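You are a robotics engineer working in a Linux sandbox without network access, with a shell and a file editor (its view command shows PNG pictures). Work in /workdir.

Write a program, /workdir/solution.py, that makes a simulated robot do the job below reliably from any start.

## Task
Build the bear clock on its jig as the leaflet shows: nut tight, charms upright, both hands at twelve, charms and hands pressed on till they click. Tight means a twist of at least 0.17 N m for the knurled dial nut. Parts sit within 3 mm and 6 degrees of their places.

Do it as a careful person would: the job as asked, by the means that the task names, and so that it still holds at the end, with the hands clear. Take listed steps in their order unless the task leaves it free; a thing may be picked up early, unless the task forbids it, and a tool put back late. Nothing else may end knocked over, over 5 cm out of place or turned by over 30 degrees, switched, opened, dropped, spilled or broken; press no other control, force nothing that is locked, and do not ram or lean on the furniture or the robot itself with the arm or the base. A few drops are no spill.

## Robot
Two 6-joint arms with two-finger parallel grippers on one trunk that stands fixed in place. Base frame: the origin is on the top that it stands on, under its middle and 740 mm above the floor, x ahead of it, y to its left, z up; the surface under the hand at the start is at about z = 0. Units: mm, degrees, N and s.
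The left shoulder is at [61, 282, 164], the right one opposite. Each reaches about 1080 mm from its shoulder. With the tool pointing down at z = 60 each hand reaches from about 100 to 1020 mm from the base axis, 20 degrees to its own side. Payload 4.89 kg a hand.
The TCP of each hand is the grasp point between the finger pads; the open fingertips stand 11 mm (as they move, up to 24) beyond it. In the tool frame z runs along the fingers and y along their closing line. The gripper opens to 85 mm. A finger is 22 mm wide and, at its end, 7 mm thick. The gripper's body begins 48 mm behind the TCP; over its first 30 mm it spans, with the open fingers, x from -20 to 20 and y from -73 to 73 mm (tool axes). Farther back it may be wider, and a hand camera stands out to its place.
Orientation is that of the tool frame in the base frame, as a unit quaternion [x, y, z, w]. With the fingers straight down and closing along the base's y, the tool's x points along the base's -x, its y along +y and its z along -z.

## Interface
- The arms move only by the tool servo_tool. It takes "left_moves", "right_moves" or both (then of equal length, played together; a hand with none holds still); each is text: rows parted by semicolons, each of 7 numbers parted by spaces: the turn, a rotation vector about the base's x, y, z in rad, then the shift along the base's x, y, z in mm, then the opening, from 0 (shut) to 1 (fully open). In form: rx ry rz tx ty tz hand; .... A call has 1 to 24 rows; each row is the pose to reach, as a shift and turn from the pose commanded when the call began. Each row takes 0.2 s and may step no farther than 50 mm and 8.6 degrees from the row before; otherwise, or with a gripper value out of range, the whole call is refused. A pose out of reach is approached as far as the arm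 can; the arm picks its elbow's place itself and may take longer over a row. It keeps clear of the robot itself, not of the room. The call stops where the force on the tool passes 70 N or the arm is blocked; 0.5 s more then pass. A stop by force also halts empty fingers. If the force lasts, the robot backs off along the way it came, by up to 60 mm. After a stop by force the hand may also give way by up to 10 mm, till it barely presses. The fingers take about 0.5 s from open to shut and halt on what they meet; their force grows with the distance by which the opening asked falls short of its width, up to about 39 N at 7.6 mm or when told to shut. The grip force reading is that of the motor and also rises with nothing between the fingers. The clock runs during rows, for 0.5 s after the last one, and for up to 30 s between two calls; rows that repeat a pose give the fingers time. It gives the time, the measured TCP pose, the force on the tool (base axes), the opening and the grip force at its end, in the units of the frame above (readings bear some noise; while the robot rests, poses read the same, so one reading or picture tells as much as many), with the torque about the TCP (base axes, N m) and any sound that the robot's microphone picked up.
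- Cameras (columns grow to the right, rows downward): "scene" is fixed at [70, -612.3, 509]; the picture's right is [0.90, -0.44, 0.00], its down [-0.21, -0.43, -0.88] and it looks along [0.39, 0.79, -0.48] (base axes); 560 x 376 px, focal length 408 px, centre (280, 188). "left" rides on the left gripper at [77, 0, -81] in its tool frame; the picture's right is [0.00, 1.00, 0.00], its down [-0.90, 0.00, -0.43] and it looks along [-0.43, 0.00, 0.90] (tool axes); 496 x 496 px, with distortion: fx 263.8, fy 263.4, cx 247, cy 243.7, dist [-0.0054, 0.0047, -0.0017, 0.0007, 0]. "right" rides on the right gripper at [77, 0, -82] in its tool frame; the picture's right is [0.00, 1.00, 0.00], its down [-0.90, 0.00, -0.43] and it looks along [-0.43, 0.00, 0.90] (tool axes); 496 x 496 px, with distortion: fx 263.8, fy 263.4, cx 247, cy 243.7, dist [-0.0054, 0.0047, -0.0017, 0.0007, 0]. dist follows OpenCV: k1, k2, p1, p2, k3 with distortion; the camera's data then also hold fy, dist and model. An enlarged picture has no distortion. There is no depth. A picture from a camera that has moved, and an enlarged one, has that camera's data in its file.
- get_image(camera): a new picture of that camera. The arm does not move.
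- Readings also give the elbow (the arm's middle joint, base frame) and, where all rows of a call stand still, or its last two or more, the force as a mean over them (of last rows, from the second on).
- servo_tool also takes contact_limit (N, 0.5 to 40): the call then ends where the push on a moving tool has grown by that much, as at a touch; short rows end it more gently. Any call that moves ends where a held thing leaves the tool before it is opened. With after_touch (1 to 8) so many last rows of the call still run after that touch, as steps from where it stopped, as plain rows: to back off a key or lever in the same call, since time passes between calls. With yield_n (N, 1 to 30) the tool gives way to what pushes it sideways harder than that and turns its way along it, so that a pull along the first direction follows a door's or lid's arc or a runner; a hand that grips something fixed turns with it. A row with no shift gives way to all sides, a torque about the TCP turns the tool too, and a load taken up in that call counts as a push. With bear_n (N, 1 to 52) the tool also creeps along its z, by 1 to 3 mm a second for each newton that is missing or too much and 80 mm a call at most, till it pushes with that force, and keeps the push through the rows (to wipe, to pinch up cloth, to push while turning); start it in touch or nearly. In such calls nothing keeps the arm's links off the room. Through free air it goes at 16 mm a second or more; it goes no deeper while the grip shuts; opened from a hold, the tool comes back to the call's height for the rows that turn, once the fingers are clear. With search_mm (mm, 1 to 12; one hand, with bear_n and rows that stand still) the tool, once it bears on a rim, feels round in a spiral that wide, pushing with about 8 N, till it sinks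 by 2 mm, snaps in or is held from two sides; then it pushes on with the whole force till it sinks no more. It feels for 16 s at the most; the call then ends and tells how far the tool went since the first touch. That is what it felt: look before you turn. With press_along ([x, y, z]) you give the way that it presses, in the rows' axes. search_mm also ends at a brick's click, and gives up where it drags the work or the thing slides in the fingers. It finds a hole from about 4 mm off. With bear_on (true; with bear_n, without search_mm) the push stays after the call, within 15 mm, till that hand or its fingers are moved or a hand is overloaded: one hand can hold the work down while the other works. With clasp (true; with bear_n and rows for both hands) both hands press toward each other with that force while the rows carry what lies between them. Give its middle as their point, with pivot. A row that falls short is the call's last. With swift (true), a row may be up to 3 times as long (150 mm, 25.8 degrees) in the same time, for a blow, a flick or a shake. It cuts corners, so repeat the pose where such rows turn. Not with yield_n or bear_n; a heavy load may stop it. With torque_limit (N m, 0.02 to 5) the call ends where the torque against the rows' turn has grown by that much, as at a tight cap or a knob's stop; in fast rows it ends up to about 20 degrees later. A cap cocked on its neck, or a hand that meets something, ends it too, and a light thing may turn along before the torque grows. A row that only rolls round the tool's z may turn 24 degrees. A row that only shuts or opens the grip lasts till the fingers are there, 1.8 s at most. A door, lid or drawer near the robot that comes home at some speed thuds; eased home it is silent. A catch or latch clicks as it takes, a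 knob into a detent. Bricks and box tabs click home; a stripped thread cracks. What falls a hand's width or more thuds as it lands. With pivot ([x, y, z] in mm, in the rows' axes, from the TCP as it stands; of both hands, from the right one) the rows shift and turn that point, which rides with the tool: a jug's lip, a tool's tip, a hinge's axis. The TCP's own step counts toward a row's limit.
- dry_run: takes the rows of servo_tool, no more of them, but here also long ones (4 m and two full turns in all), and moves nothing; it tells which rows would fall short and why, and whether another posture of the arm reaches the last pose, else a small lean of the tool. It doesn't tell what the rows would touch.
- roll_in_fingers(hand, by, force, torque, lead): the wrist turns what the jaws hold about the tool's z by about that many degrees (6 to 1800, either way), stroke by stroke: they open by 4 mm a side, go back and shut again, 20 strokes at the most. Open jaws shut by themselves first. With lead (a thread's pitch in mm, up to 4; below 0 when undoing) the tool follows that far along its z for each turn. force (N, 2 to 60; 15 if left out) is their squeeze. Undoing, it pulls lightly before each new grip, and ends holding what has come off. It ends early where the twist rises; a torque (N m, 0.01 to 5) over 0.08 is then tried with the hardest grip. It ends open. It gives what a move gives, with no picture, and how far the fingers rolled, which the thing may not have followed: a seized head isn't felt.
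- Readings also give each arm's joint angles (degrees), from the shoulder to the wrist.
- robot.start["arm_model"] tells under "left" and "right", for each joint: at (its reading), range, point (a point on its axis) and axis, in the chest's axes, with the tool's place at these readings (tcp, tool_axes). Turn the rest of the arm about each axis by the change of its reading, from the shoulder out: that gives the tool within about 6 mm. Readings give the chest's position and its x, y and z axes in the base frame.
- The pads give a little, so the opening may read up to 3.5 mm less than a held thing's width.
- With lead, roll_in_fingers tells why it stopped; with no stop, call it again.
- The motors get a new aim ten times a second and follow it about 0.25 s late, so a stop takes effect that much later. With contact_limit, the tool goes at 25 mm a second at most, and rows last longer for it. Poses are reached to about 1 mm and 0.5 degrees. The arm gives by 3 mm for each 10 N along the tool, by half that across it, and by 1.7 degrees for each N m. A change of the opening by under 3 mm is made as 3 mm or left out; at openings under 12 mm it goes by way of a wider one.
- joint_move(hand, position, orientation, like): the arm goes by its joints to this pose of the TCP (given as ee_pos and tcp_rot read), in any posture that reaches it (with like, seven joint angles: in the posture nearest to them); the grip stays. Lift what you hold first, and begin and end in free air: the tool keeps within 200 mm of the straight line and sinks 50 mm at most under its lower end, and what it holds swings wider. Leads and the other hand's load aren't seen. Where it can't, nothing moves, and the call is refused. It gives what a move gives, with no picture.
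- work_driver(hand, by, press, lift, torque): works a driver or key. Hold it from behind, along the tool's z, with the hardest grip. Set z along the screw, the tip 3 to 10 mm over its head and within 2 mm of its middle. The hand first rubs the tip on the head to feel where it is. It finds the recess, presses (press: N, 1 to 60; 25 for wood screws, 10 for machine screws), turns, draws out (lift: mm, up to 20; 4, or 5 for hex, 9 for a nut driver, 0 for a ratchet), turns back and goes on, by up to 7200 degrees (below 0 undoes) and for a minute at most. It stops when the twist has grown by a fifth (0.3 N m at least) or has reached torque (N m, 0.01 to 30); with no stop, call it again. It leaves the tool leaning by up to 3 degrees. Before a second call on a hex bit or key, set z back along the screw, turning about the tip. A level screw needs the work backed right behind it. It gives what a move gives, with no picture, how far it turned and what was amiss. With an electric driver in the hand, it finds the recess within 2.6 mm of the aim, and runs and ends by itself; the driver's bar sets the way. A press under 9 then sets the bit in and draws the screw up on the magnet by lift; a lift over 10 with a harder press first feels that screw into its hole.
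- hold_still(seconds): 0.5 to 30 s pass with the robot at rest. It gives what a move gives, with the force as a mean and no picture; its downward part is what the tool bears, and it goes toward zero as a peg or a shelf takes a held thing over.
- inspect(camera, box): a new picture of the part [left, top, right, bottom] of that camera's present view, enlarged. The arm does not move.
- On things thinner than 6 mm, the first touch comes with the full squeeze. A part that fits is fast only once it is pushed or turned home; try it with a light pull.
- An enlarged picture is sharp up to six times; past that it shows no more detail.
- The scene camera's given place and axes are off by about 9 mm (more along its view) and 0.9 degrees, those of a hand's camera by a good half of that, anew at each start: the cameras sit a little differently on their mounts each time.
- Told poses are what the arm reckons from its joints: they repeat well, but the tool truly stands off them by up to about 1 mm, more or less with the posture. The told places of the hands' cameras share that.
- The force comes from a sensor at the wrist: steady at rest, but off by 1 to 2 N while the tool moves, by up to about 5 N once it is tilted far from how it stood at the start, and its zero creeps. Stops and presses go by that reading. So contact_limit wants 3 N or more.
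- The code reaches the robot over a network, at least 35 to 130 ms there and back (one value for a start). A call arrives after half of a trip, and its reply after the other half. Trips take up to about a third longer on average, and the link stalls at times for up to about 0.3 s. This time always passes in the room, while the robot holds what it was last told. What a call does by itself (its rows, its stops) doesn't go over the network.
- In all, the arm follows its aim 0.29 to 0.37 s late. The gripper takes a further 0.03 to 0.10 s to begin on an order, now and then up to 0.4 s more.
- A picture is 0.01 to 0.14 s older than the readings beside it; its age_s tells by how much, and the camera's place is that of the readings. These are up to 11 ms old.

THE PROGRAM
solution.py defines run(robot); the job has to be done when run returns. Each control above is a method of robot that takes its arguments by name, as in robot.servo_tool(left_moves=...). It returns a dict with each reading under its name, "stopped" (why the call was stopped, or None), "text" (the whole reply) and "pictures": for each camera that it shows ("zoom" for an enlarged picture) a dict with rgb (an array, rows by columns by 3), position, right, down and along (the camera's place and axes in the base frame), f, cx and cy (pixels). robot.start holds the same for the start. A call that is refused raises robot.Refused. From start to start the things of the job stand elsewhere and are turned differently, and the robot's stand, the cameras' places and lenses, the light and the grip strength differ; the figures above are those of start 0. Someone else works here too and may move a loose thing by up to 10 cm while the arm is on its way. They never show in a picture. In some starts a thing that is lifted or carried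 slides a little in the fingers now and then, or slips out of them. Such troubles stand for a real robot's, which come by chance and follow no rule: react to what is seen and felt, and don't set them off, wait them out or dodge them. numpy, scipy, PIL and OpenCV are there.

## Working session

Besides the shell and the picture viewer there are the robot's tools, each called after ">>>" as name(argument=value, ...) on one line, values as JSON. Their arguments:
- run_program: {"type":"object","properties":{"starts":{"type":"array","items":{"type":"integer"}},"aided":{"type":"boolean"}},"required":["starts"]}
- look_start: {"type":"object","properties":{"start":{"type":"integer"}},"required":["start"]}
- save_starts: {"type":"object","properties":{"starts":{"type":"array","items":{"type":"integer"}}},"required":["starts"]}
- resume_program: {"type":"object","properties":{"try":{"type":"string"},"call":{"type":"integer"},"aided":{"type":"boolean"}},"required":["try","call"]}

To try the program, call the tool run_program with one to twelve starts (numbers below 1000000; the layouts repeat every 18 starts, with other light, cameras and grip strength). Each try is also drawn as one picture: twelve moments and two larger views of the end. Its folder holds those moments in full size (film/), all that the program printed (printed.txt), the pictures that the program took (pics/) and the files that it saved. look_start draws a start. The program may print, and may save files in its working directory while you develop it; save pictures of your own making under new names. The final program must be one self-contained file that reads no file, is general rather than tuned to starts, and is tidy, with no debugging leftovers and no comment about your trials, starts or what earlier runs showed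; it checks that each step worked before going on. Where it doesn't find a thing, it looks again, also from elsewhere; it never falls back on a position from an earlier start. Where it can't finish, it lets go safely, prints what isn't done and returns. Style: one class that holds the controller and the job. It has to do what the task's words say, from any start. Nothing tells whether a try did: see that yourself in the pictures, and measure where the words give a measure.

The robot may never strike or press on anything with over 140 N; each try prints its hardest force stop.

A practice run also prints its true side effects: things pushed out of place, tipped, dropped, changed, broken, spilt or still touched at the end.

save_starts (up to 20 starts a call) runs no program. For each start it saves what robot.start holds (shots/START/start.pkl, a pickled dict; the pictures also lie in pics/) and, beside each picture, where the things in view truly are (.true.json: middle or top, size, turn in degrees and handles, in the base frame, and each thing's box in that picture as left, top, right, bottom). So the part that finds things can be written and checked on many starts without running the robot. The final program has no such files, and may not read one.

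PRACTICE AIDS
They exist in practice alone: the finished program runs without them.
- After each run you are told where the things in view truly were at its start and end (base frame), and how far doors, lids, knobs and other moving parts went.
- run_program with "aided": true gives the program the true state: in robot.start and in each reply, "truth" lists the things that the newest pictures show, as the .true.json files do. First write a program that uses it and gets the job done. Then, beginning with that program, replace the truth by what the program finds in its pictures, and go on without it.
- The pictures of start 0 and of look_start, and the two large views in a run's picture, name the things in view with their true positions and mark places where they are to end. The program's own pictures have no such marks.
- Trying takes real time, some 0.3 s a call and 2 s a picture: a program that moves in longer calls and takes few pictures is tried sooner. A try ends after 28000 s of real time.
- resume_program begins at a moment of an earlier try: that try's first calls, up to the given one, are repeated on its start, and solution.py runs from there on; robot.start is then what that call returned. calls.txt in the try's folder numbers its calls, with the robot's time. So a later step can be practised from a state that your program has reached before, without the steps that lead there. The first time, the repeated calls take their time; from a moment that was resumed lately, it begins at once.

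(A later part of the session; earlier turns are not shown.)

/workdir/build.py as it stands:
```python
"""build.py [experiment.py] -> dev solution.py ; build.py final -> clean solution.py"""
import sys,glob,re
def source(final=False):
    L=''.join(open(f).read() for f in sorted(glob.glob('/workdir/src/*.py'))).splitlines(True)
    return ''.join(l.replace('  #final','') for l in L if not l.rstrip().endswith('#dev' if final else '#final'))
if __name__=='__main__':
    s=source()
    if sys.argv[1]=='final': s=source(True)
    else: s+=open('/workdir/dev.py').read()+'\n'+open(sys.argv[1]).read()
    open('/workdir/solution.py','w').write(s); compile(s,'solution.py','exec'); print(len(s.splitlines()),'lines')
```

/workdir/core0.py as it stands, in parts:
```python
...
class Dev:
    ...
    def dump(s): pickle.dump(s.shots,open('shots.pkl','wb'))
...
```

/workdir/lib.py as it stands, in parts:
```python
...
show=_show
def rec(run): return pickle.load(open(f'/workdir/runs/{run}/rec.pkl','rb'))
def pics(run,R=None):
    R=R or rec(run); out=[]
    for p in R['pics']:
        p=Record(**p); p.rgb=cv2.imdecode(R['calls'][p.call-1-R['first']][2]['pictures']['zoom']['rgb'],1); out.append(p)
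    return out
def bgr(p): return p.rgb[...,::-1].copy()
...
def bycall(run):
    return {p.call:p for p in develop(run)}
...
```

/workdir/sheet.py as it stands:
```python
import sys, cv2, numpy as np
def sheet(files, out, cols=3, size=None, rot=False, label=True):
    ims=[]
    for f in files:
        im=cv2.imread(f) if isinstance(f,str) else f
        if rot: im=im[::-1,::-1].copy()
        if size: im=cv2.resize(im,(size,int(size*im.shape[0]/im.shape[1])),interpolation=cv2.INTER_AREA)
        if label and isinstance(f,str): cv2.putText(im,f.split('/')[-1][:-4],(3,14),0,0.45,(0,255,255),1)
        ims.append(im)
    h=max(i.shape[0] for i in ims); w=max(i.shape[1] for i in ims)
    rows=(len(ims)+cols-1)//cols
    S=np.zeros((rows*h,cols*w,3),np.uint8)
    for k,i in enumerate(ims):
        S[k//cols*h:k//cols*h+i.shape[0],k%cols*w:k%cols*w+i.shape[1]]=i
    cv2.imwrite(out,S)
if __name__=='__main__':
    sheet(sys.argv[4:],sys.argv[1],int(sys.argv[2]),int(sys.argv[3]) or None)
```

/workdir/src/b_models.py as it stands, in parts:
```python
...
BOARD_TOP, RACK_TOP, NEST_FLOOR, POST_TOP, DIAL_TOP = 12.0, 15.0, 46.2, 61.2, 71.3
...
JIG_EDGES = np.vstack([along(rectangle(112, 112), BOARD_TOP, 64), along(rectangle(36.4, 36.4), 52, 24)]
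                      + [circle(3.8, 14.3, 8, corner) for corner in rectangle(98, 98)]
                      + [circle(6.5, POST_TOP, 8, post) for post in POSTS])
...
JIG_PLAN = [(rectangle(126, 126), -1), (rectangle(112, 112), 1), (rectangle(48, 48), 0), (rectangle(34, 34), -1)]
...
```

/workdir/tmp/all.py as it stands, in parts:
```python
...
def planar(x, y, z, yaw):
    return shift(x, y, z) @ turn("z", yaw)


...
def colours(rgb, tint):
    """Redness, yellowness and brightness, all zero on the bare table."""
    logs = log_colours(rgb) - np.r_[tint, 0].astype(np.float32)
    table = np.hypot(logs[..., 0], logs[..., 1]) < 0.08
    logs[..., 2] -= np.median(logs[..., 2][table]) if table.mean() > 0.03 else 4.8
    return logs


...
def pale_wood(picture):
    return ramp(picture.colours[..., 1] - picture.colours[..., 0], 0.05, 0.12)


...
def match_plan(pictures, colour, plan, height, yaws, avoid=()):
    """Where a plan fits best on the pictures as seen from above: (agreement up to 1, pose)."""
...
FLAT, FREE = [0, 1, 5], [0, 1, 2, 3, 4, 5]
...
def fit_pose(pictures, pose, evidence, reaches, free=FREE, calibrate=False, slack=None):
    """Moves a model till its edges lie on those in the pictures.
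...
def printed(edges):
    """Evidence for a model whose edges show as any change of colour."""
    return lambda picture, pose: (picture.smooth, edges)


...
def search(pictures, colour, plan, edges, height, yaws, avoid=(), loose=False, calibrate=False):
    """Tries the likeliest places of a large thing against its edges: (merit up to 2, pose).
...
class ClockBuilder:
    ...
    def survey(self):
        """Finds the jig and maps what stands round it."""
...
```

```bash
cd /workdir && export OMP_NUM_THREADS=1; python3 v.py 037_start77 4 7 11 14; cp tmp/a.png tmp/b.png; python3 v.py 031_start77 4; head -20 runs/037_start77/printed.txt | cut -c1-200; cat lib.py; sed -n 1,208p src/a_head.py
```

```text
The clock is built.
done 2 clock 428.4
cpu 35 s
"offline access: from lib import * gives the program's names and loaders"
import sys,pickle,glob,json,time,os
sys.path.insert(0,'/workdir')
import build
exec(compile(build.source()+open('/workdir/dev.py').read(),'/workdir/tmp/all.py','exec'))
open('/workdir/tmp/all.py','w').write(build.source()+open('/workdir/dev.py').read())
from sheet import sheet
from scipy.optimize import least_squares
show=_show
def rec(run): return pickle.load(open(f'/workdir/runs/{run}/rec.pkl','rb'))
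def pics(run,R=None):
    R=R or rec(run); out=[]
    for p in R['pics']:
        p=Record(**p); p.rgb=cv2.imdecode(R['calls'][p.call-1-R['first']][2]['pictures']['zoom']['rgb'],1); out.append(p)
    return out
def bgr(p): return p.rgb[...,::-1].copy()
class Fake:
    class Refused(Exception): pass
    def __init__(s,start): s.start=start; s.n=0
def offline(start):
    b=ClockBuilder(Fake(start)); b.note=lambda *a:print(*a); return b
def truth(s):
    T={}
    for f in glob.glob(f'/workdir/shots/{s%18}/pics/*.true.json'):
        for t in json.load(open(f))['things']: T[(t['name'],tuple(t['centre']))]=t
    return list(T.values())
def develop(run,tints=None):
    R=rec(run); P=pics(run,R)
    tints={h:table_tint([R['start']['pictures'][h]['rgb']]+[p.rgb for p in P if p.hand==h][:8]) for h in SIDE}
    for p in P:
        if not hasattr(p,'joints'): p.joints={p.hand:joints_for(p.hand,p.tool)[0],OTHER[p.hand]:PARKED}
        p.colours=colours(p.rgb,getattr(p,'tint',tints[p.hand])); p.smooth=cv2.GaussianBlur(p.rgb.astype(np.float32),(0,0),0.8); p.robot=robot_mask(p); p.fields={}
    return P
def overlay(p,pts,im=None,col=(0,255,0)):
    im=bgr(p) if im is None else im
    for u in project(p,pts):
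        if abs(u).max()<3000: cv2.circle(im,(int(round(u[0])),int(round(u[1]))),1,col,-1)
    return im
def bycall(run):
    return {p.call:p for p in develop(run)}
def drawfit(p,kind,T,im=None,col=(0,255,0)):
    m=KINDS[kind]; return overlay(p,apply(T,np.vstack([contour_edges(p,s,T)[:,:3] for s in [m]+m.details]+[m.front[:,:3]])),im,col)
"""Builds the bear clock: movement, dial, nut, twelve charms, hour hand, minute hand.

Lengths are in mm and angles in degrees. A pose is a 4 x 4 matrix in the base frame. In the
frame of every part, y points to twelve o'clock and z out of the face of the clock.
"""
from functools import partial
from itertools import product
from types import SimpleNamespace as Record

import cv2
import numpy as np
from scipy.spatial.transform import Rotation


# ---------------------------------------------------------------------------- geometry

def shift(x=0.0, y=0.0, z=0.0):
    pose = np.eye(4)
    pose[:3, 3] = x, y, z
    return pose


def twist(change):
    """The pose for a shift (first three numbers) and a rotation vector (last three)."""
    pose = shift(*change[:3])
    pose[:3, :3] = cv2.Rodrigues(np.radians(np.array(change[3:6], float)))[0]
    return pose


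def turn(axis, angle):
    return twist([0, 0, 0, *(angle * (axis == name) for name in "xyz")])


def planar(x, y, z, yaw):
    return shift(x, y, z) @ turn("z", yaw)


def inverse(pose):
    return np.linalg.inv(pose)


def apply(pose, points):
    return np.asarray(points) @ pose[:3, :3].T + pose[:3, 3]


def apply_each(poses, points):
    return points @ poses[:, :3, :3].transpose(0, 2, 1) + poses[:, None, :3, 3]


def unit(vectors):
    return vectors / np.maximum(np.linalg.norm(vectors, axis=-1, keepdims=True), 1e-9)


def wrap(angle, period=360):
    return (angle + period / 2) % period - period / 2


def yaw_of(pose):
    return np.degrees(np.arctan2(pose[1, 0] - pose[0, 1], pose[0, 0] + pose[1, 1]))


def tilt_of(pose):
    return np.degrees(np.arccos(np.clip(pose[2, 2], -1, 1)))


def rotation_between(start, end):
    """The rotation vector (rad, base axes) that turns one pose into the other."""
    return Rotation.from_matrix(end[:3, :3] @ start[:3, :3].T).as_rotvec()


def apart(a, b):
    """Distance and angle between two poses."""
    return np.linalg.norm(a[:3, 3] - b[:3, 3]), np.degrees(np.linalg.norm(rotation_between(a, b)))


def between(start, end, share):
    pose = twist([0, 0, 0, *np.degrees(rotation_between(start, end)) * share]) @ start
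    pose[:3, 3] = start[:3, 3] + (end[:3, 3] - start[:3, 3]) * share
    return pose


def line_between(start, end, step, angle):
    """Poses on the straight way to the end, no farther apart than the step and the angle."""
    count = int(max(np.divide(apart(start, end), (step, angle)))) + 1
    return [between(start, end, (index + 1) / count) for index in range(count)]


def solid(pose, half_x, half_y, low, high, rounding=0.0):
    """An obstacle: a box whose upright edges may be rounded, as far as to a cylinder."""
    return Record(into=inverse(pose @ shift(z=(low + high) / 2)), rounding=rounding,
                  half=np.array([half_x - rounding, half_y - rounding, (high - low) / 2]))


def column(pose, radius, low, high):
    return solid(pose, radius, radius, low, high, radius)


def distance_to(body, points):
    """Signed distance of points from a solid."""
    x, y, z = np.moveaxis(np.abs(apply(body.into, points)) - body.half, -1, 0)
    side = np.hypot(np.maximum(x, 0), np.maximum(y, 0)) + np.minimum(np.maximum(x, y), 0) - body.rounding
    return np.hypot(np.maximum(side, 0), np.maximum(z, 0)) + np.minimum(np.maximum(side, z), 0)


# ---------------------------------------------------------------------------- the robot's build

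SIDE = {"left": 1, "right": -1}
OTHER = {"left": "right", "right": "left"}
SHOULDER = {hand: np.array([60.0, 420.0 * side, 164.0]) for hand, side in SIDE.items()}
UPPER_ARM, FOREARM, SIDE_STEP, WRIST, TOOL = 425.0, 392.0, 134.0, 100.0, 242.0
JOINT_LOW = np.array([-165, -90, 10, -60, 25, -170])
JOINT_HIGH = np.array([165, 108, 158, 265, 155, 170])
PARKED = np.array([90.0, -22, 57, 35, 90, 0])
DOWN = np.diag([-1.0, 1, -1, 1])
FULL_OPENING = 85.0
PICTURE = 496
ROWS = 22
SELF_MARGIN, PEDESTAL_MARGIN, HEEL_RADIUS = 22.0, 18.0, 60.0
NO_LOAD = np.zeros((0, 4))
STANDOFF = 40.0
PLAY = 10.0
NUDGE = 50.0
RELAYED = 100


def fingertip(opening):
    """How far the fingertips stand beyond the TCP."""
    return np.interp(opening, [15, 30, 45, 60, 85], [24, 23.5, 21.7, 18.8, 11])


def joints_for(hand, poses):
    """The six joint angles for each tool pose, elbow up; NaN where there are none."""
    poses = np.reshape(poses, (-1, 4, 4))
    side, x, z = SIDE[hand], poses[:, :3, 0], poses[:, :3, 2]
    wrist = poses[:, :3, 3] - TOOL * z - SHOULDER[hand]
    with np.errstate(invalid="ignore", divide="ignore"):
        heading = np.arctan2(wrist[:, 1], wrist[:, 0]) + side * np.arcsin(SIDE_STEP / np.hypot(*wrist[:, :2].T))
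        ahead = np.stack([np.cos(heading), np.sin(heading), 0 * heading], 1)
        across = np.cross([0, 0, 1], ahead)
        link = unit(np.cross(z, across))
        out, up = ((wrist - WRIST * link) * ahead).sum(1), (wrist - WRIST * link)[:, 2]
        elbow = np.arccos((out ** 2 + up ** 2 - UPPER_ARM ** 2 - FOREARM ** 2) / (2 * UPPER_ARM * FOREARM))
        lift = np.arctan2(out, up) - np.arctan2(FOREARM * np.sin(elbow), UPPER_ARM + FOREARM * np.cos(elbow))
        joints = np.degrees(np.stack([
            -side * wrap(heading, 2 * np.pi), lift, elbow,
            lift + elbow + np.pi / 2 - np.arctan2((link * ahead).sum(1), link[:, 2]),
            np.pi / 2 + side * np.arcsin((z * across).sum(1)),
            side * np.arctan2((np.cross(link, x) * z).sum(1), -(link * x).sum(1))], 1))
    return joints


def arm_at(hand, joints):
    """The tool poses for rows of joint angles, and spheres that cover the arm's links."""
    q, side = np.radians(np.reshape(joints, (-1, 6))).T[:, :, None], SIDE[hand]
    ahead = np.hstack([np.cos(q[0]), -side * np.sin(q[0]), 0 * q[0]])
    across = np.cross([0, 0, 1], ahead)
    upper, fore, link = (np.sin(a) * ahead + np.cos(a) * np.array([0, 0, 1])
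                         for a in (q[1], q[1] + q[2], q[1] + q[2] + np.pi / 2 - q[3]))
    z = np.sin(q[4]) * np.cross(across, link) - side * np.cos(q[4]) * across
    x = -np.cos(q[5]) * link + side * np.sin(q[5]) * np.cross(z, link)
    axes = np.stack([-side * across, upper, fore, link, z], 1)
    tools = np.tile(np.eye(4), (len(z), 1, 1))
    tools[:, :3, :3] = np.stack([x, np.cross(z, x), z], 2)
    tools[:, :3, 3] = SHOULDER[hand] + np.array([SIDE_STEP, UPPER_ARM, FOREARM, WRIST, TOOL]) @ axes
    return tools, SHOULDER[hand] + LINKS[:, :5] @ axes


# Spheres on the links: steps sideways, along the upper arm, the forearm, the wrist link and the
# tool; then the radius, and the number of the link. The first is the heel of the upper arm, which
# passes over the bare dial but not over what is mounted on it.
LINKS = np.array(
    [[138, -28, 0, 0, 0, 30, 0]]
    + [[side, 0, 0, 0, 0, 63, 0] for side in (0, 40, 80, 120, 155)]
    + [[138, along, 0, 0, 0, 54, 0] for along in range(60, 400, 45)]
    + [[side, UPPER_ARM, 0, 0, 0, 62, 1] for side in (10, 55, 100, 145)]
    + [[7, UPPER_ARM, along, 0, 0, 46, 1] for along in range(70, 380, 40)]
    + [[side, UPPER_ARM, FOREARM, 0, 0, 46, 2] for side in (-10, 30, 70, 110)]
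    + [[SIDE_STEP, UPPER_ARM, FOREARM, along, 0, 46, 2] for along in (-10, 30, 70)]
    + [[SIDE_STEP, UPPER_ARM, FOREARM, WRIST, along, 45, 3] for along in (-15, 20, 55, 90, 120, 145)], float)


def gripper_spheres(opening):
    """Spheres (x, y, z, radius in the tool frame) that cover the gripper and its camera."""
    pad, tip = opening / 2, fingertip(opening)
    finger = [(x, pad + y, tip, 0) for x in (-11, -5.5, 0, 5.5, 11) for y in (0, 7.5)]
    finger += [(x, pad + 3.7, tip - z, 4.2) for x in (-7.3, 0, 7.3) for z in (5, 11, 17)]
    finger += [(x, pad + 7, tip - z, 7.5) for x in (-4.5, 4.5) for z in (25, 35)]
    linkage = ((pad + 15, tip - 50), (pad / 2 + 37, tip / 2 - 58), (52 + pad / 5, -78), (pad / 2 + 10, -52), (24, -75))
    finger += [(x, y, z, 15) for x in (-7, 7) for y, z in linkage]
    camera = [(84, -9, -96, 27), (84, 9, -96, 27), (52, 0, -118, 24)]
    return np.vstack([finger, np.array(finger) * [1, -1, 1, 1], camera])


WRIST_ON = np.searchsorted(LINKS[:, 6], 2)
PEDESTALS = [column(shift(x, y), radius, 0, top) for x, y, _ in SHOULDER.values() for radius, top in ((77, 30), (66, 105))]
MAST = [column(np.eye(4), 48, 0, 85), solid(shift(-10), 94, 40, 75, 125, 20), column(shift(-8, 0, 105) @ turn("y", -13), 28, 0, 750),
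        column(shift(-8, 0, 105) @ turn("y", -13), 59, 150, 750), solid(shift(-180), 100, 90, 740, 1000)]
STANDING = np.array([(x, y, z, 76 - z / 8) for x, y, _ in SHOULDER.values() for z in (10, 50, 90)]
                    + [(0, 0, 20, 48), (0, 0, 60, 48)] + [(x, 0, 100, 40) for x in (-60, -20, 20, 55)]
                    + [(-8 - 0.23 * z, 0, 105 + z, 26) for z in range(30, 500, 30)])


def steps_between(hand, a, b, distance, angle):
    """Into how many steps a joint-space line is cut for none to pass the distance or the angle."""
    tools = arm_at(hand, np.linspace(a, b, 13))[0]
    shifts = np.linalg.norm(np.diff(tools[:, :3, 3], axis=0), axis=1)
    turns = np.degrees(Rotation.from_matrix(tools[1:, :3, :3] @ tools[:-1, :3, :3].transpose(0, 2, 1)).magnitude())
    return int(max(12 * shifts.max() / distance, 12 * turns.max() / angle, np.abs(a - b).max() / angle / 1.5)) + 1
```

View /workdir/tmp/b.png

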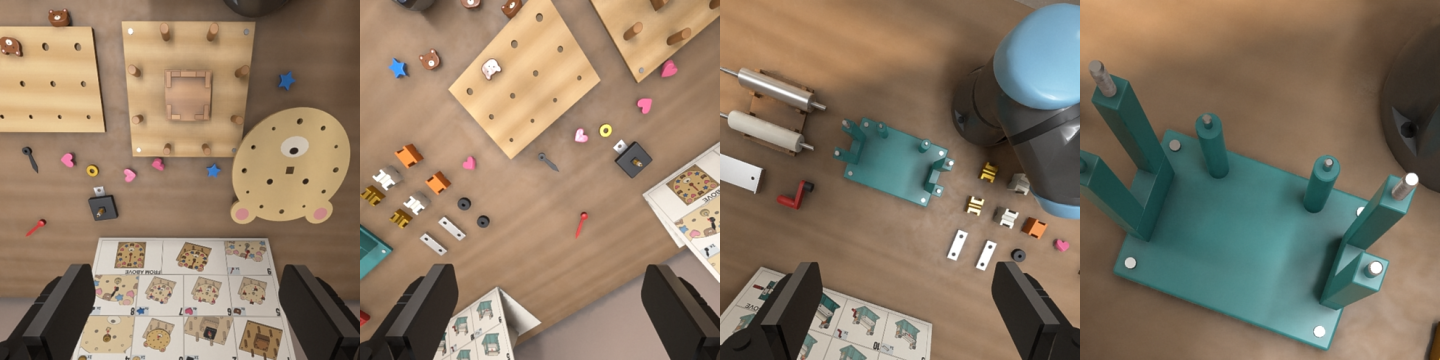

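```bash
cd /workdir && export OMP_NUM_THREADS=1; sed -n 1,90p src/b_models.py; cat > t_j.py <<'E'
from lib import *
for run in ('037_start77','031_start77'):
    P=bycall(run); ps=[P[4]]
    avoid=[]
    for _ in range(3):
        score,pose=match_plan(ps,pale_wood,JIG_PLAN,BOARD_TOP,range(0,90,3),avoid); avoid.append((pose,120))
        p2,ag,err=fit_pose(ps,pose,printed(JIG_EDGES),[14,9,6,4,3,2],FLAT,True)
        print(run,round(score,2),show(pose),show(p2),round(ag,2),err[:3,3].round(1))
E
python3 t_j.py; grep -h "jig \|calibrated" runs/03[017]_start*/log.txt | cut -c1-120 | head -90
```

```text
# ---------------------------------------------------------------------------- the kit

def ring(radius, count=24, centre=(0, 0), first=0.0):
    angles = np.radians(first + np.arange(count) * 360 / count)
    return np.c_[np.cos(angles), np.sin(angles)] * radius + centre


def rectangle(half_x, half_y, centre=(0, 0)):
    return np.array([[-half_x, -half_y], [half_x, -half_y], [half_x, half_y], [-half_x, half_y]], float) + centre


def mirrored(right_half):
    right_half = np.array(right_half, float)
    return np.vstack([right_half, right_half[-2:0:-1] * [-1, 1]])


def lifted(outline, height):
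    return np.c_[outline, np.full(len(outline), height)]


def along(outline, height, count):
    """Evenly spaced points of a closed outline with its direction there: rows of six numbers."""
    closed = np.vstack([outline, outline[:1]])
    length = np.r_[0, np.cumsum(np.linalg.norm(np.diff(closed, axis=0), axis=1))]
    places = (np.arange(count) + 0.5) * length[-1] / count
    here, before, after = (np.c_[np.interp(places + step, length, closed[:, 0]), np.interp(places + step, length, closed[:, 1])]
                           for step in (0, -0.2, 0.2))
    return np.c_[lifted(here, height), lifted(unit(after - before), 0)]


def circle(radius, height, count, centre=(0, 0)):
    return along(ring(radius, 96, centre), height, count)


def hour_mark(hour):
    """The place of a charm in the dial's frame."""
    return 86 * np.sin(np.radians(30 * hour)), 86 * np.cos(np.radians(30 * hour))


BOARD_TOP, RACK_TOP, NEST_FLOOR, POST_TOP, DIAL_TOP = 12.0, 15.0, 46.2, 61.2, 71.3
POSTS = ring(99.3, 8, first=22.5)
EAR_POSES = [turn("z", bearing) @ shift(115.9, 0, -4.5) for bearing in (48.75, 131.25)]
EARS = np.array([ear[:2, 3] for ear in EAR_POSES])
EAR_WIDTH = 54.0
DIAL_POINTS = lifted(np.vstack([ring(104, 40), ring(60, 14), [[0, 0]], *(ring(22, 8, ear) for ear in EARS)]), -4.5)
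RACK_HOLES = [(56 * (across - 1.5), 56 * (row - 1), 6 - row) for across in range(4) for row in range(3)]

JIG_EDGES = np.vstack([along(rectangle(112, 112), BOARD_TOP, 64), along(rectangle(36.4, 36.4), 52, 24)]
                      + [circle(3.8, 14.3, 8, corner) for corner in rectangle(98, 98)]
                      + [circle(6.5, POST_TOP, 8, post) for post in POSTS])
FULL_WALL_EDGES = np.array([[x, y, 52, 1, 0, 0] for x in range(-10, 11, 2) for y in (-28.8, -36.4)], float)
RACK_EDGES = np.vstack([along(rectangle(112, 84), RACK_TOP, 56)] + [circle(r, RACK_TOP, 8, (x, y)) for x, y, r in RACK_HOLES])
BLOCK_EDGES = along(rectangle(50, 50), 60, 40)
HANGER_EDGES = np.array([row for row in along(rectangle(10.2, 11.7, (0, 37.7)), 4, 80) if row[1] > 30])
DIAL_RIM = np.vstack([[row for row in circle(108, 0, 90) if np.linalg.norm(EARS - row[:2], axis=1).min() > 30]]
                     + [[row for row in circle(27, 0, 28, ear) if np.hypot(*row[:2]) > 112] for ear in EARS])
MUZZLE = ring(1, 12) * [22, 16] + [0, -43]
DIAL_EDGES = np.vstack(
    [DIAL_RIM] + [circle(5 - hour % 3, 0, 12, hour_mark(hour)) for hour in range(12)]
    + [circle(13.5, 0, 16, (side * 80.2, 91.5)) for side in (1, -1)] + [circle(5.9, 0, 10, (side * 34.4, 22)) for side in (1, -1)])

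# How things look from above: outlines painted in turn, 1 for their colour and -1 for its absence.
JIG_PLAN = [(rectangle(126, 126), -1), (rectangle(112, 112), 1), (rectangle(48, 48), 0), (rectangle(34, 34), -1)]
RACK_PLAN = [(rectangle(126, 98), -1), (rectangle(112, 84), 1)]
BLOCK_PLAN = [(rectangle(76, 76), -1), (rectangle(50, 50), 1)]
DIAL_PLAN = ([(ring(122, 48), -1)] + [(ring(41, 24, ear), -1) for ear in EARS] + [(ring(108, 48), 1)]
             + [(ring(27, 24, ear), 1) for ear in EARS] + [(ring(15, 24, ear * 1.05), -1) for ear in EARS]
             + [(MUZZLE, -1)])
LEAFLET_PLAN = [(rectangle(250, 18), -1), (rectangle(210, 9, (0, 9)), 1)]

# The same for a dial that leans, as groups of points: on both sides of its rim, and of its printed patches.
DIAL_SPOTS = ([(DIAL_RIM[::2, :3] + step * np.cross(DIAL_RIM[::2, 3:], [0, 0, 1]), sign) for step, sign in ((-5, 1), (9, -1))]
              + [(lifted(np.vstack([*(ring(radius, 10, ear * 1.05) for ear in EARS), (MUZZLE + [0, 43]) * scale - [0, 43]]), 0), sign)
                 for radius, scale, sign in ((9, 0.8, -1), (18, 1.5, 1))])


# The small parts. layers: outlines with the heights between which they stand; length and area: the
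# limits of what a picture shows of the part, from any side.
STAR = np.vstack([np.array([[0.87, 15.26], [0, 16.14], [-0.87, 15.26], [-4.63, 7.71], [-5.9, 6.78]]) @ turn("z", -72 * point)[:2, :2]
                  for point in range(5)])
HEART = mirrored([[0, -12.62], [2.22, -11.76], [3.95, -10.14], [8.94, -5.19], [10.54, -3.48], [12.05, -1.67], [13.29, 0.35], [14.14, 2.55],
                  [14.51, 4.87], [14.37, 7.24], [13.17, 9.23], [11.5, 10.83], [9.59, 12.06], [7.26, 12.11], [5.04, 11.47], [3.19, 10.19],
                  [1.83, 8.26], [0, 6.74]]) - [0, 0.45]
BEAR = mirrored([[0, -13.2], [4.28, -13.42], [6.47, -13.28], [8.64, -12.72], [10.67, -11.83], [12.51, -10.63], [14.07, -9.07], [15.09, -7.16],
                 [15.73, -5.1], [16.04, -2.97], [15.83, -0.9], [15.15, 1.14], [14.9, 3.3], [15.86, 5.2], [16.01, 7.3], [15.63, 9.35],
                 [14.47, 11.03], [12.78, 11.84], [11.01, 12.11], [9.3, 11.53], [7.83, 10.09], [6.55, 8.22], [4.21, 8.38], [0, 8.92]]) + [0, 1.75]
BEAR_FACE = np.vstack([along(ring(1, 48) * [4.84, 3.85] + [0, -4.22], 17.25, 28)] + [circle(1.67, 17.25, 12, (x, 9.32)) for x in (-11.54, 11.54)])
HOUR_BLADE = mirrored([[0, 6], [2.9, 6], [5.45, 35.9], [0, 49.6]])
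037_start77 0.44 (380.0 540.0 0.0 yaw 24.0 tilt 0.0) (393.8 545.7 0.0 yaw 23.4 tilt 0.0) 0.12 [-0.   1.1 -2.1]
037_start77 0.19 (252.0 308.0 0.0 yaw 81.0 tilt 0.0) (265.2 309.5 0.0 yaw 85.5 tilt 0.0) 0.27 [ 0.1 -3.   5.9]
037_start77 0.17 (548.0 540.0 0.0 yaw 0.0 tilt 0.0) (559.1 534.1 0.0 yaw -1.2 tilt 0.0) 0.19 [ 0.1 -2.3  4.6]
031_start77 0.44 (380.0 540.0 0.0 yaw 24.0 tilt 0.0) (384.0 533.2 0.0 yaw 24.0 tilt 0.0) 0.14 [ 0.1 -2.7  5.3]
031_start77 0.19 (252.0 308.0 0.0 yaw 84.0 tilt 0.0) (253.3 310.4 0.0 yaw 89.9 tilt 0.0) 0.73 [ 0.1 -3.7  7.4]
031_start77 0.17 (548.0 540.0 0.0 yaw 0.0 tilt 0.0) (554.0 535.3 0.0 yaw -1.2 tilt 0.0) 0.17 [ 0.1 -3.5  7.1]
   4    8.0 jig 1.28
  19   27.3 calibrated left 0.69 (304.9 358.8 0.0 yaw -0.1 tilt 0.0) [ 2.28  3.27 -0.17]
  54   85.5 calibrated right 0.7 (304.0 359.8 0.0 yaw -90.1 tilt 0.0) [ 2.26 -1.4  -8.  ]
   4    7.5 jig 1.26
  19   27.4 calibrated left 0.65 (305.0 360.7 0.0 yaw -0.1 tilt 0.0) [-0.22 -2.08  8.36]
  54   86.9 calibrated right 0.67 (304.7 360.0 0.0 yaw -90.1 tilt 0.0) [2.02 0.83 6.54]
   5   10.1 jig 1.33
  20   31.7 calibrated left 0.7 (254.1 710.1 0.0 yaw 0.0 tilt 0.0) [-1.3   1.23  1.31]
  56   93.7 calibrated right 0.55 (234.4 434.4 0.0 yaw 90.0 tilt 0.0) [0.04 3.11 7.95]
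   4    8.6 jig 1.43
  19   31.1 calibrated left 0.67 (304.9 358.2 0.0 yaw -0.1 tilt 0.0) [ 0.44  0.76 -2.39]
  54   93.8 calibrated right 0.66 (304.3 357.8 0.0 yaw -90.1 tilt 0.0) [ 0.65  6.17 -0.71]
   4    6.8 jig 1.3
  20   30.0 calibrated left 0.67 (304.3 359.3 0.0 yaw -0.1 tilt 0.0) [-4.48  2.91  5.18]
  55   87.8 calibrated right 0.65 (304.6 359.2 0.0 yaw -90.0 tilt 0.0) [ 0.08 -3.55 -0.14]
   4    8.2 jig 1.25
  19   27.5 calibrated left 0.71 (304.4 360.1 0.0 yaw 90.0 tilt 0.0) [ 5.12 -1.94 -7.95]
  54   85.2 calibrated right 0.69 (304.2 359.5 0.0 yaw -89.8 tilt 0.0) [ 0.7   0.43 -1.84]
   4    7.3 jig 1.6
  19   26.9 calibrated left 0.69 (304.7 358.9 0.0 yaw -0.1 tilt 0.0) [-3.86  2.12  8.44]
  54   85.7 calibrated right 0.71 (305.0 358.6 0.0 yaw -90.0 tilt 0.0) [ 2.89 -0.94 -8.52]
   4    7.7 jig 1.3
  20   33.9 calibrated left 0.71 (305.1 359.1 0.0 yaw -0.1 tilt 0.0) [3.64 2.12 2.53]
  55   95.7 calibrated right 0.69 (304.6 358.9 0.0 yaw -90.1 tilt 0.0) [-0.56 -2.39 -2.05]
   4    8.7 jig 1.38
  20   32.3 calibrated left 0.71 (306.0 259.7 0.0 yaw 0.2 tilt 0.0) [-0.66 -3.13 -7.05]
  54   86.4 calibrated right 0.67 (305.2 259.7 0.0 yaw -89.9 tilt 0.0) [-3.11  3.04 -8.48]
   5    9.9 jig 1.33
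  20   36.0 calibrated left 0.69 (255.9 309.1 0.0 yaw 0.1 tilt 0.0) [4.21 2.59 0.05]
  54   93.4 calibrated right 0.67 (254.5 309.2 0.0 yaw -89.9 tilt 0.0) [ 5.65 -2.5   5.36]
   4    8.7 jig 1.14
  19   30.8 calibrated left 0.74 (303.9 260.5 0.0 yaw 0.2 tilt 0.0) [2.24 3.63 2.94]
  53   88.2 calibrated right 0.68 (303.9 259.7 0.0 yaw -90.0 tilt 0.0) [-0.79  0.41  4.38]
   4    7.1 jig 1.48
  20   31.4 calibrated left 0.66 (303.7 360.2 0.0 yaw 90.1 tilt 0.0) [  3.22  -0.34 -11.98]
  55   89.3 calibrated right 0.71 (303.8 359.9 0.0 yaw -89.9 tilt 0.0) [-3.34 -2.59 -4.78]
   4    7.5 jig 1.22
  19   27.6 calibrated left 0.64 (305.1 360.7 0.0 yaw -0.1 tilt 0.0) [-0.22 -2.12  8.33]
  54   88.5 calibrated right 0.67 (304.6 360.0 0.0 yaw -90.0 tilt 0.0) [1.64 0.91 6.52]
   5   10.1 jig 1.3
  20   33.4 calibrated left 0.73 (254.0 710.0 0.0 yaw 0.0 tilt 0.0) [-1.42  0.99  1.22]
  56   92.8 calibrated right 0.54 (234.3 434.2 0.0 yaw 90.0 tilt 0.0) [-0.01  3.13  7.81]
   4    8.6 jig 1.42
  19   31.1 calibrated left 0.67 (305.0 358.2 0.0 yaw -0.2 tilt 0.0) [ 0.19  0.92 -2.38]
  54   94.6 calibrated right 0.67 (304.4 357.8 0.0 yaw -90.0 tilt 0.0) [ 0.3   6.09 -0.7 ]
   4    7.3 jig 1.63
  19   26.5 calibrated left 0.69 (304.7 358.8 0.0 yaw -0.1 tilt 0.0) [-3.57  1.93  8.39]
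  54   85.2 calibrated right 0.71 (305.0 358.6 0.0 yaw -90.1 tilt 0.0) [ 3.14 -0.71 -8.53]
   4    7.7 jig 1.28
  20   33.7 calibrated left 0.73 (305.1 359.1 0.0 yaw -0.1 tilt 0.0) [3.52 2.12 2.57]
  55   95.7 calibrated right 0.71 (304.9 358.8 0.0 yaw -90.0 tilt 0.0) [-0.96 -2.56 -2.1 ]
   5    9.9 jig 1.34
  20   32.2 calibrated left 0.69 (255.8 309.0 0.0 yaw -0.1 tilt 0.0) [ 3.37  2.41 -0.15]
  54   90.9 calibrated right 0.67 (254.4 309.3 0.0 yaw -89.9 tilt 0.0) [ 5.74 -2.5   5.4 ]
   4    7.1 jig 1.49
  20   31.1 calibrated left 0.67 (303.7 360.2 0.0 yaw 90.2 tilt 0.0) [  3.1   -0.71 -12.17]
  55   88.3 calibrated right 0.7 (303.9 360.0 0.0 yaw -90.0 tilt 0.0) [-3.2  -2.66 -4.85]
   5    9.3 jig 1.37
  20   29.8 calibrated left 0.71 (305.3 260.5 0.0 yaw 89.9 tilt 0.0) [  5.82   1.32 -12.7 ]
  54   86.4 calibrated right 0.7 (305.3 259.8 0.0 yaw -90.0 tilt 0.0) [-2.95 -1.75  3.44]
   4    8.3 jig 1.26
  20   31.5 calibrated left 0.69 (305.4 259.3 0.0 yaw 0.1 tilt 0.0) [ 3.7  -4.1  16.98]
  54   86.5 calibrated right 0.68 (305.2 258.8 0.0 yaw -90.0 tilt 0.0) [-5.07  2.9   0.1 ]
   5    9.7 jig 1.45
  20   30.1 calibrated left 0.72 (305.1 157.7 0.0 yaw -0.1 tilt 0.0) [-0.34  1.7  -0.95]
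  54   85.6 calibrated right 0.7 (304.9 157.4 0.0 yaw -90.1 tilt 0.0) [-0.61  0.56  3.56]
   4    7.5 jig 0.92
  19   27.3 calibrated left 0.71 (255.4 310.1 0.0 yaw 89.9 tilt 0.0) [-4.1   0.91 10.41]
  53   82.0 calibrated right 0.67 (255.0 309.4 0.0 yaw -90.1 tilt 0.0) [-3.47  1.04  0.22]
   4    7.4 jig 1.2
  19   28.8 calibrated left 0.69 (254.9 810.8 0.0 yaw 0.2 tilt 0.0) [ 3.65 -2.21  0.1 ]
  56   95.5 calibrated right 0.51 (234.8 535.0 0.0 yaw 90.1 tilt 0.0) [-0.53  1.55 -3.39]
   4    8.4 jig 1.22
  20   32.3 calibrated left 0.68 (305.5 259.3 0.0 yaw 0.1 tilt 0.0) [ 3.6  -4.04 17.07]
  54   89.8 calibrated right 0.7 (305.3 258.9 0.0 yaw -89.9 tilt 0.0) [-4.53  2.85 -0.  ]
   4    8.5 jig 1.04
  19   30.4 calibrated left 0.71 (305.4 357.9 0.0 yaw -0.1 tilt 0.0) [ 0.24 -0.32 -3.32]
  54   89.6 calibrated right 0.68 (304.2 358.3 0.0 yaw -90.1 tilt 0.0) [ 1.55 -0.17  6.41]
   5    9.7 jig 1.44
  20   30.2 calibrated left 0.7 (305.1 157.6 0.0 yaw 0.1 tilt 0.0) [ 0.03  1.52 -1.28]
  54   85.0 calibrated right 0.7 (304.9 157.3 0.0 yaw -90.1 tilt 0.0) [-0.59  1.11  3.61]
   4    7.4 jig 1.23
  19   27.4 calibrated left 0.69 (305.2 361.3 0.0 yaw 0.0 tilt 0.0) [-2.65 -1.41  1.79]
  54   86.6 calibrated right 0.67 (304.6 360.9 0.0 yaw -90.1 tilt 0.0) [0.75 1.59 4.69]
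   4    7.5 jig 0.0
   7   12.2 jig 0.97
  29   51.3 calibrated right 0.12 (191.2 -565.8 0.0 yaw 0.3 tilt 0.0) [-10.73   5.01 -18.65]
  34   63.3 jig 0.88
  49   90.6 calibrated left 0.69 (255.4 310.3 0.0 yaw 90.1 tilt 0.0) [-3.79  0.68 10.14]
  83  146.2 calibrated right 0.69 (255.0 309.5 0.0 yaw -90.0 tilt 0.0) [-3.37  0.82  0.25]
```

```bash
cd /workdir && export OMP_NUM_THREADS=1; cat > t_j.py <<'E'
from lib import *
ims=[]
for run,c in (('037_start77',4),('037_start77',7),('037_start75',4),('031_start78',4)):
    R=rec(run)
    P=bycall(run); p=P[c]
    d=p.colours[...,1]-p.colours[...,0]
    print(run,getattr(p,'tint',None),np.percentile(d,[5,25,50,75,95]).round(3))
    ims+=[bgr(p),cv2.cvtColor((pale_wood(p)*255).astype(np.uint8),cv2.COLOR_GRAY2BGR)]
sheet(ims,'tmp/a.png',4,360)
P=bycall('037_start77'); ps=[P[7]]
for ps in ([P[7]],[P[4],P[7]]):
  avoid=[]
  for _ in range(3):
        score,pose=match_plan(ps,pale_wood,JIG_PLAN,BOARD_TOP,range(0,90,3),avoid); avoid.append((pose,120))
        p2,ag,err=fit_pose(ps,pose,printed(JIG_EDGES),[14,9,6,4,3,2],FLAT,True)
        print(len(ps),round(score,2),show(pose),show(p2),round(ag,2),err[:3,3].round(1))
E
python3 t_j.py
```

```text
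037_start77 [0.21 0.24] [-0.06 -0.03 -0.01  0.06  0.13]
037_start77 [0.2  0.22] [-0.07 -0.02 -0.01  0.01  0.1 ]Traceback (most recent call last):
  File "/workdir/t_j.py", line 5, in <module>
    P=bycall(run); p=P[c]
                     ~^^^
KeyError: 4
```

View /workdir/tmp/a.png

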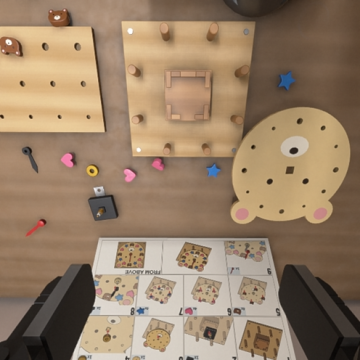

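```bash
cd /workdir && export OMP_NUM_THREADS=1; sed -i "s/('037_start75',4)/('037_start75',5)/" t_j.py; python3 t_j.py
```

```text
037_start77 [0.21 0.24] [-0.06 -0.03 -0.01  0.06  0.13]
037_start77 [0.2  0.22] [-0.07 -0.02 -0.01  0.01  0.1 ]
037_start75 [0.21 0.26] [-0.08 -0.01  0.    0.02  0.14]
031_start78 [0.24 0.26] [-0.07 -0.02 -0.01  0.06  0.14]
1 0.21 (184.0 -564.0 0.0 yaw 0.0 tilt 0.0) (180.8 -562.2 0.0 yaw 0.1 tilt 0.0) 0.76 [-0.  -0.7  1.3]
1 0.2 (184.0 -444.0 0.0 yaw 0.0 tilt 0.0) (185.6 -438.4 0.0 yaw -1.2 tilt 0.0) 0.18 [-0.  -1.   2.1]
1 0.18 (340.0 -460.0 0.0 yaw 0.0 tilt 0.0) (341.4 -460.0 0.0 yaw -1.4 tilt 0.0) 0.17 [ 0.   0.4 -0.9]
2 0.44 (380.0 540.0 0.0 yaw 24.0 tilt 0.0) (393.8 545.7 0.0 yaw 23.4 tilt 0.0) 0.12 [-0.   1.1 -2.1]
2 0.23 (252.0 312.0 0.0 yaw 87.0 tilt 0.0) (255.3 310.5 0.0 yaw 90.2 tilt 0.0) 0.74 [-0.9  0.9 10.2]
2 0.21 (184.0 -564.0 0.0 yaw 0.0 tilt 0.0) (180.8 -562.2 0.0 yaw 0.1 tilt 0.0) 0.76 [-0.  -0.7  1.3]
```

View /workdir/tmp/a.png

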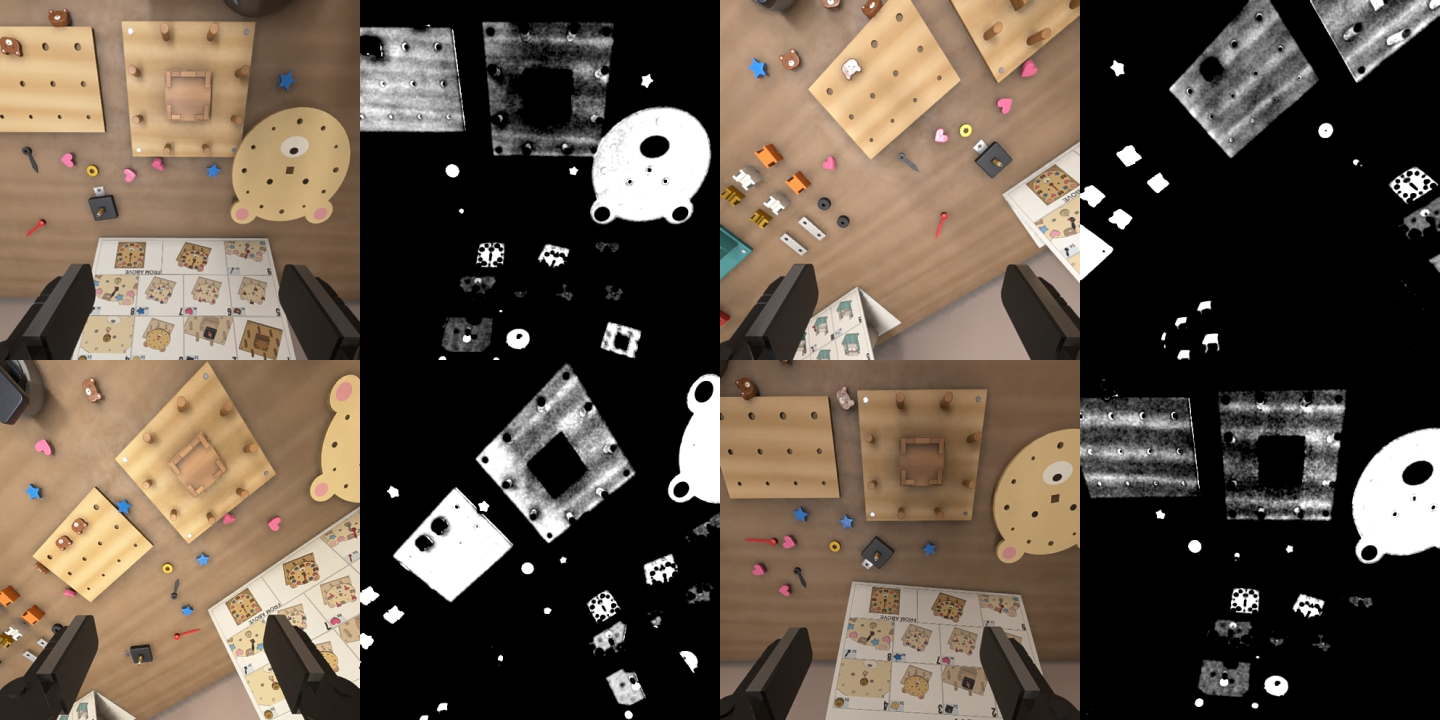

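```bash
cd /workdir && export OMP_NUM_THREADS=1; ls -d runs/*_start* | sed 's/_start.*//' | sort | uniq -c | tr '\n' ' '; cat > t_j2.py <<'E'
"cache survey pictures of many runs"
from lib import *
import re
out={}
for d in sorted(glob.glob('runs/0[23]*_start*')):
    run=d[5:]
    if not os.path.exists(d+'/rec.pkl') or not os.path.exists(d+'/log.txt'): continue
    log=open(d+'/log.txt').read()
    m=re.search(r'calibrated left \S+ \((\S+) (\S+) \S+ yaw (\S+)',log)
    if not m: continue
    start=int(run.split('start')[1])
    R=rec(run)
    if R['first']!=0: continue
    P=pics(run,R)[:16]
    if not all(hasattr(p,'joints') and hasattr(p,'tint') for p in P): continue
    if start in out and start!=77: continue
    out[start if start not in out else start+1800]=(run,planar(float(m[1]),float(m[2]),0,float(m[3])),[vars(p) for p in P])
pickle.dump(out,open('tmp/survey.pkl','wb')); print(len(out),sorted(out))
E
python3 t_j2.py; cat dev.py
```

```text
      1 runs/002       1 runs/003       1 runs/004       1 runs/005       1 runs/006       5 runs/007       1 runs/008       1 runs/009       1 runs/010       1 runs/011       1 runs/012       1 runs/013       1 runs/014       1 runs/015      12 runs/016       1 runs/017      12 runs/018       7 runs/019       2 runs/020       6 runs/021       1 runs/022       4 runs/023       8 runs/024       1 runs/025       1 runs/026       1 runs/027       1 runs/028       1 runs/029      12 runs/030      12 runs/031       1 runs/032       1 runs/033       1 runs/034      12 runs/035       1 runs/036       8 runs/037 35 [0, 1, 3, 5, 6, 7, 8, 12, 17, 21, 56, 58, 61, 62, 63, 64, 65, 67, 68, 69, 70, 71, 72, 73, 74, 75, 76, 77, 78, 79, 80, 81, 82, 83, 1877]


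# ---- development harness
import pickle as _pk, time as _tm, traceback as _tb, os as _os
np.set_printoptions(precision=2, suppress=True, linewidth=170)
class _Rec:
    def __init__(s, r):
        s.r = r; s.start = r.start; s.Refused = r.Refused; s.calls = []; s.n = s.first = 0; s.truth = r.start.get('truth')
    def __getattr__(s, name):
        def f(**k):
            s.n += 1
            try: rep = getattr(s.r, name)(**k)
            except s.Refused as e:
                s.calls.append((name, k, ('refused', str(e)))); raise
            lite = {a: b for a, b in rep.items() if a != 'pictures'}
            lite['pictures'] = {c: {a: (cv2.imencode('.png', np.asarray(b))[1] if a == 'rgb' else b) for a, b in p.items()} for c, p in (rep.get('pictures') or {}).items()}
            s.calls.append((name, k, lite)); return rep
        return f
def _note(self, *a):
    with open('log.txt', 'a') as f: print('%4d %6.1f' % (self.robot.n, self.state['clock']), *[round(float(x), 2) if isinstance(x, (float, np.floating)) else x for x in a], file=f)
def _keep(self, p, target):
    p.tint = self.tint[p.hand]; p.call = self.robot.n; p.target = target; p.tag = getattr(self, 'tag', '')
    _PICS.append({k: v for k, v in vars(p).items() if k != 'rgb'})
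def _snap(self, name):
    d = {k: v for k, v in vars(self).items() if k not in ('robot', 'state', 'overviews', 'bench', 'steps', 'follow')}; d['where'] = self.tool(self.active)[:3, 3]
    if not _os.path.exists('bench.pkl'): _pk.dump([Record(**{k: (v.astype(np.float16) if k == 'colours' else v) for k, v in vars(p).items() if k not in ('smooth', 'fields', 'rgb')}) for p in self.bench], open('bench.pkl', 'wb'))
    _pk.dump(d, open('state_%d.pkl' % self.robot.n, 'wb')); self.note('=====', name)
_PICS = []
FIRST_CALL = 0
ClockBuilder.note = _note; ClockBuilder.keep = _keep; ClockBuilder.snap = _snap
def _dump(r):
    st = {a: b for a, b in r.start.items()}
    _pk.dump(dict(start=st, calls=r.calls, pics=_PICS, first=r.first), open('rec.pkl', 'wb'))
def _show(T): return '(%.1f %.1f %.1f yaw %.1f tilt %.1f)' % (*T[:3, 3], yaw_of(T), tilt_of(T))
def run(robot):
    r = _Rec(robot); t = _tm.process_time()
    try: experiment(r)
    except Exception:
        print(_tb.format_exc()[-900:])
    finally:
        _dump(r); print('cpu %.0f s' % (_tm.process_time() - t))
```

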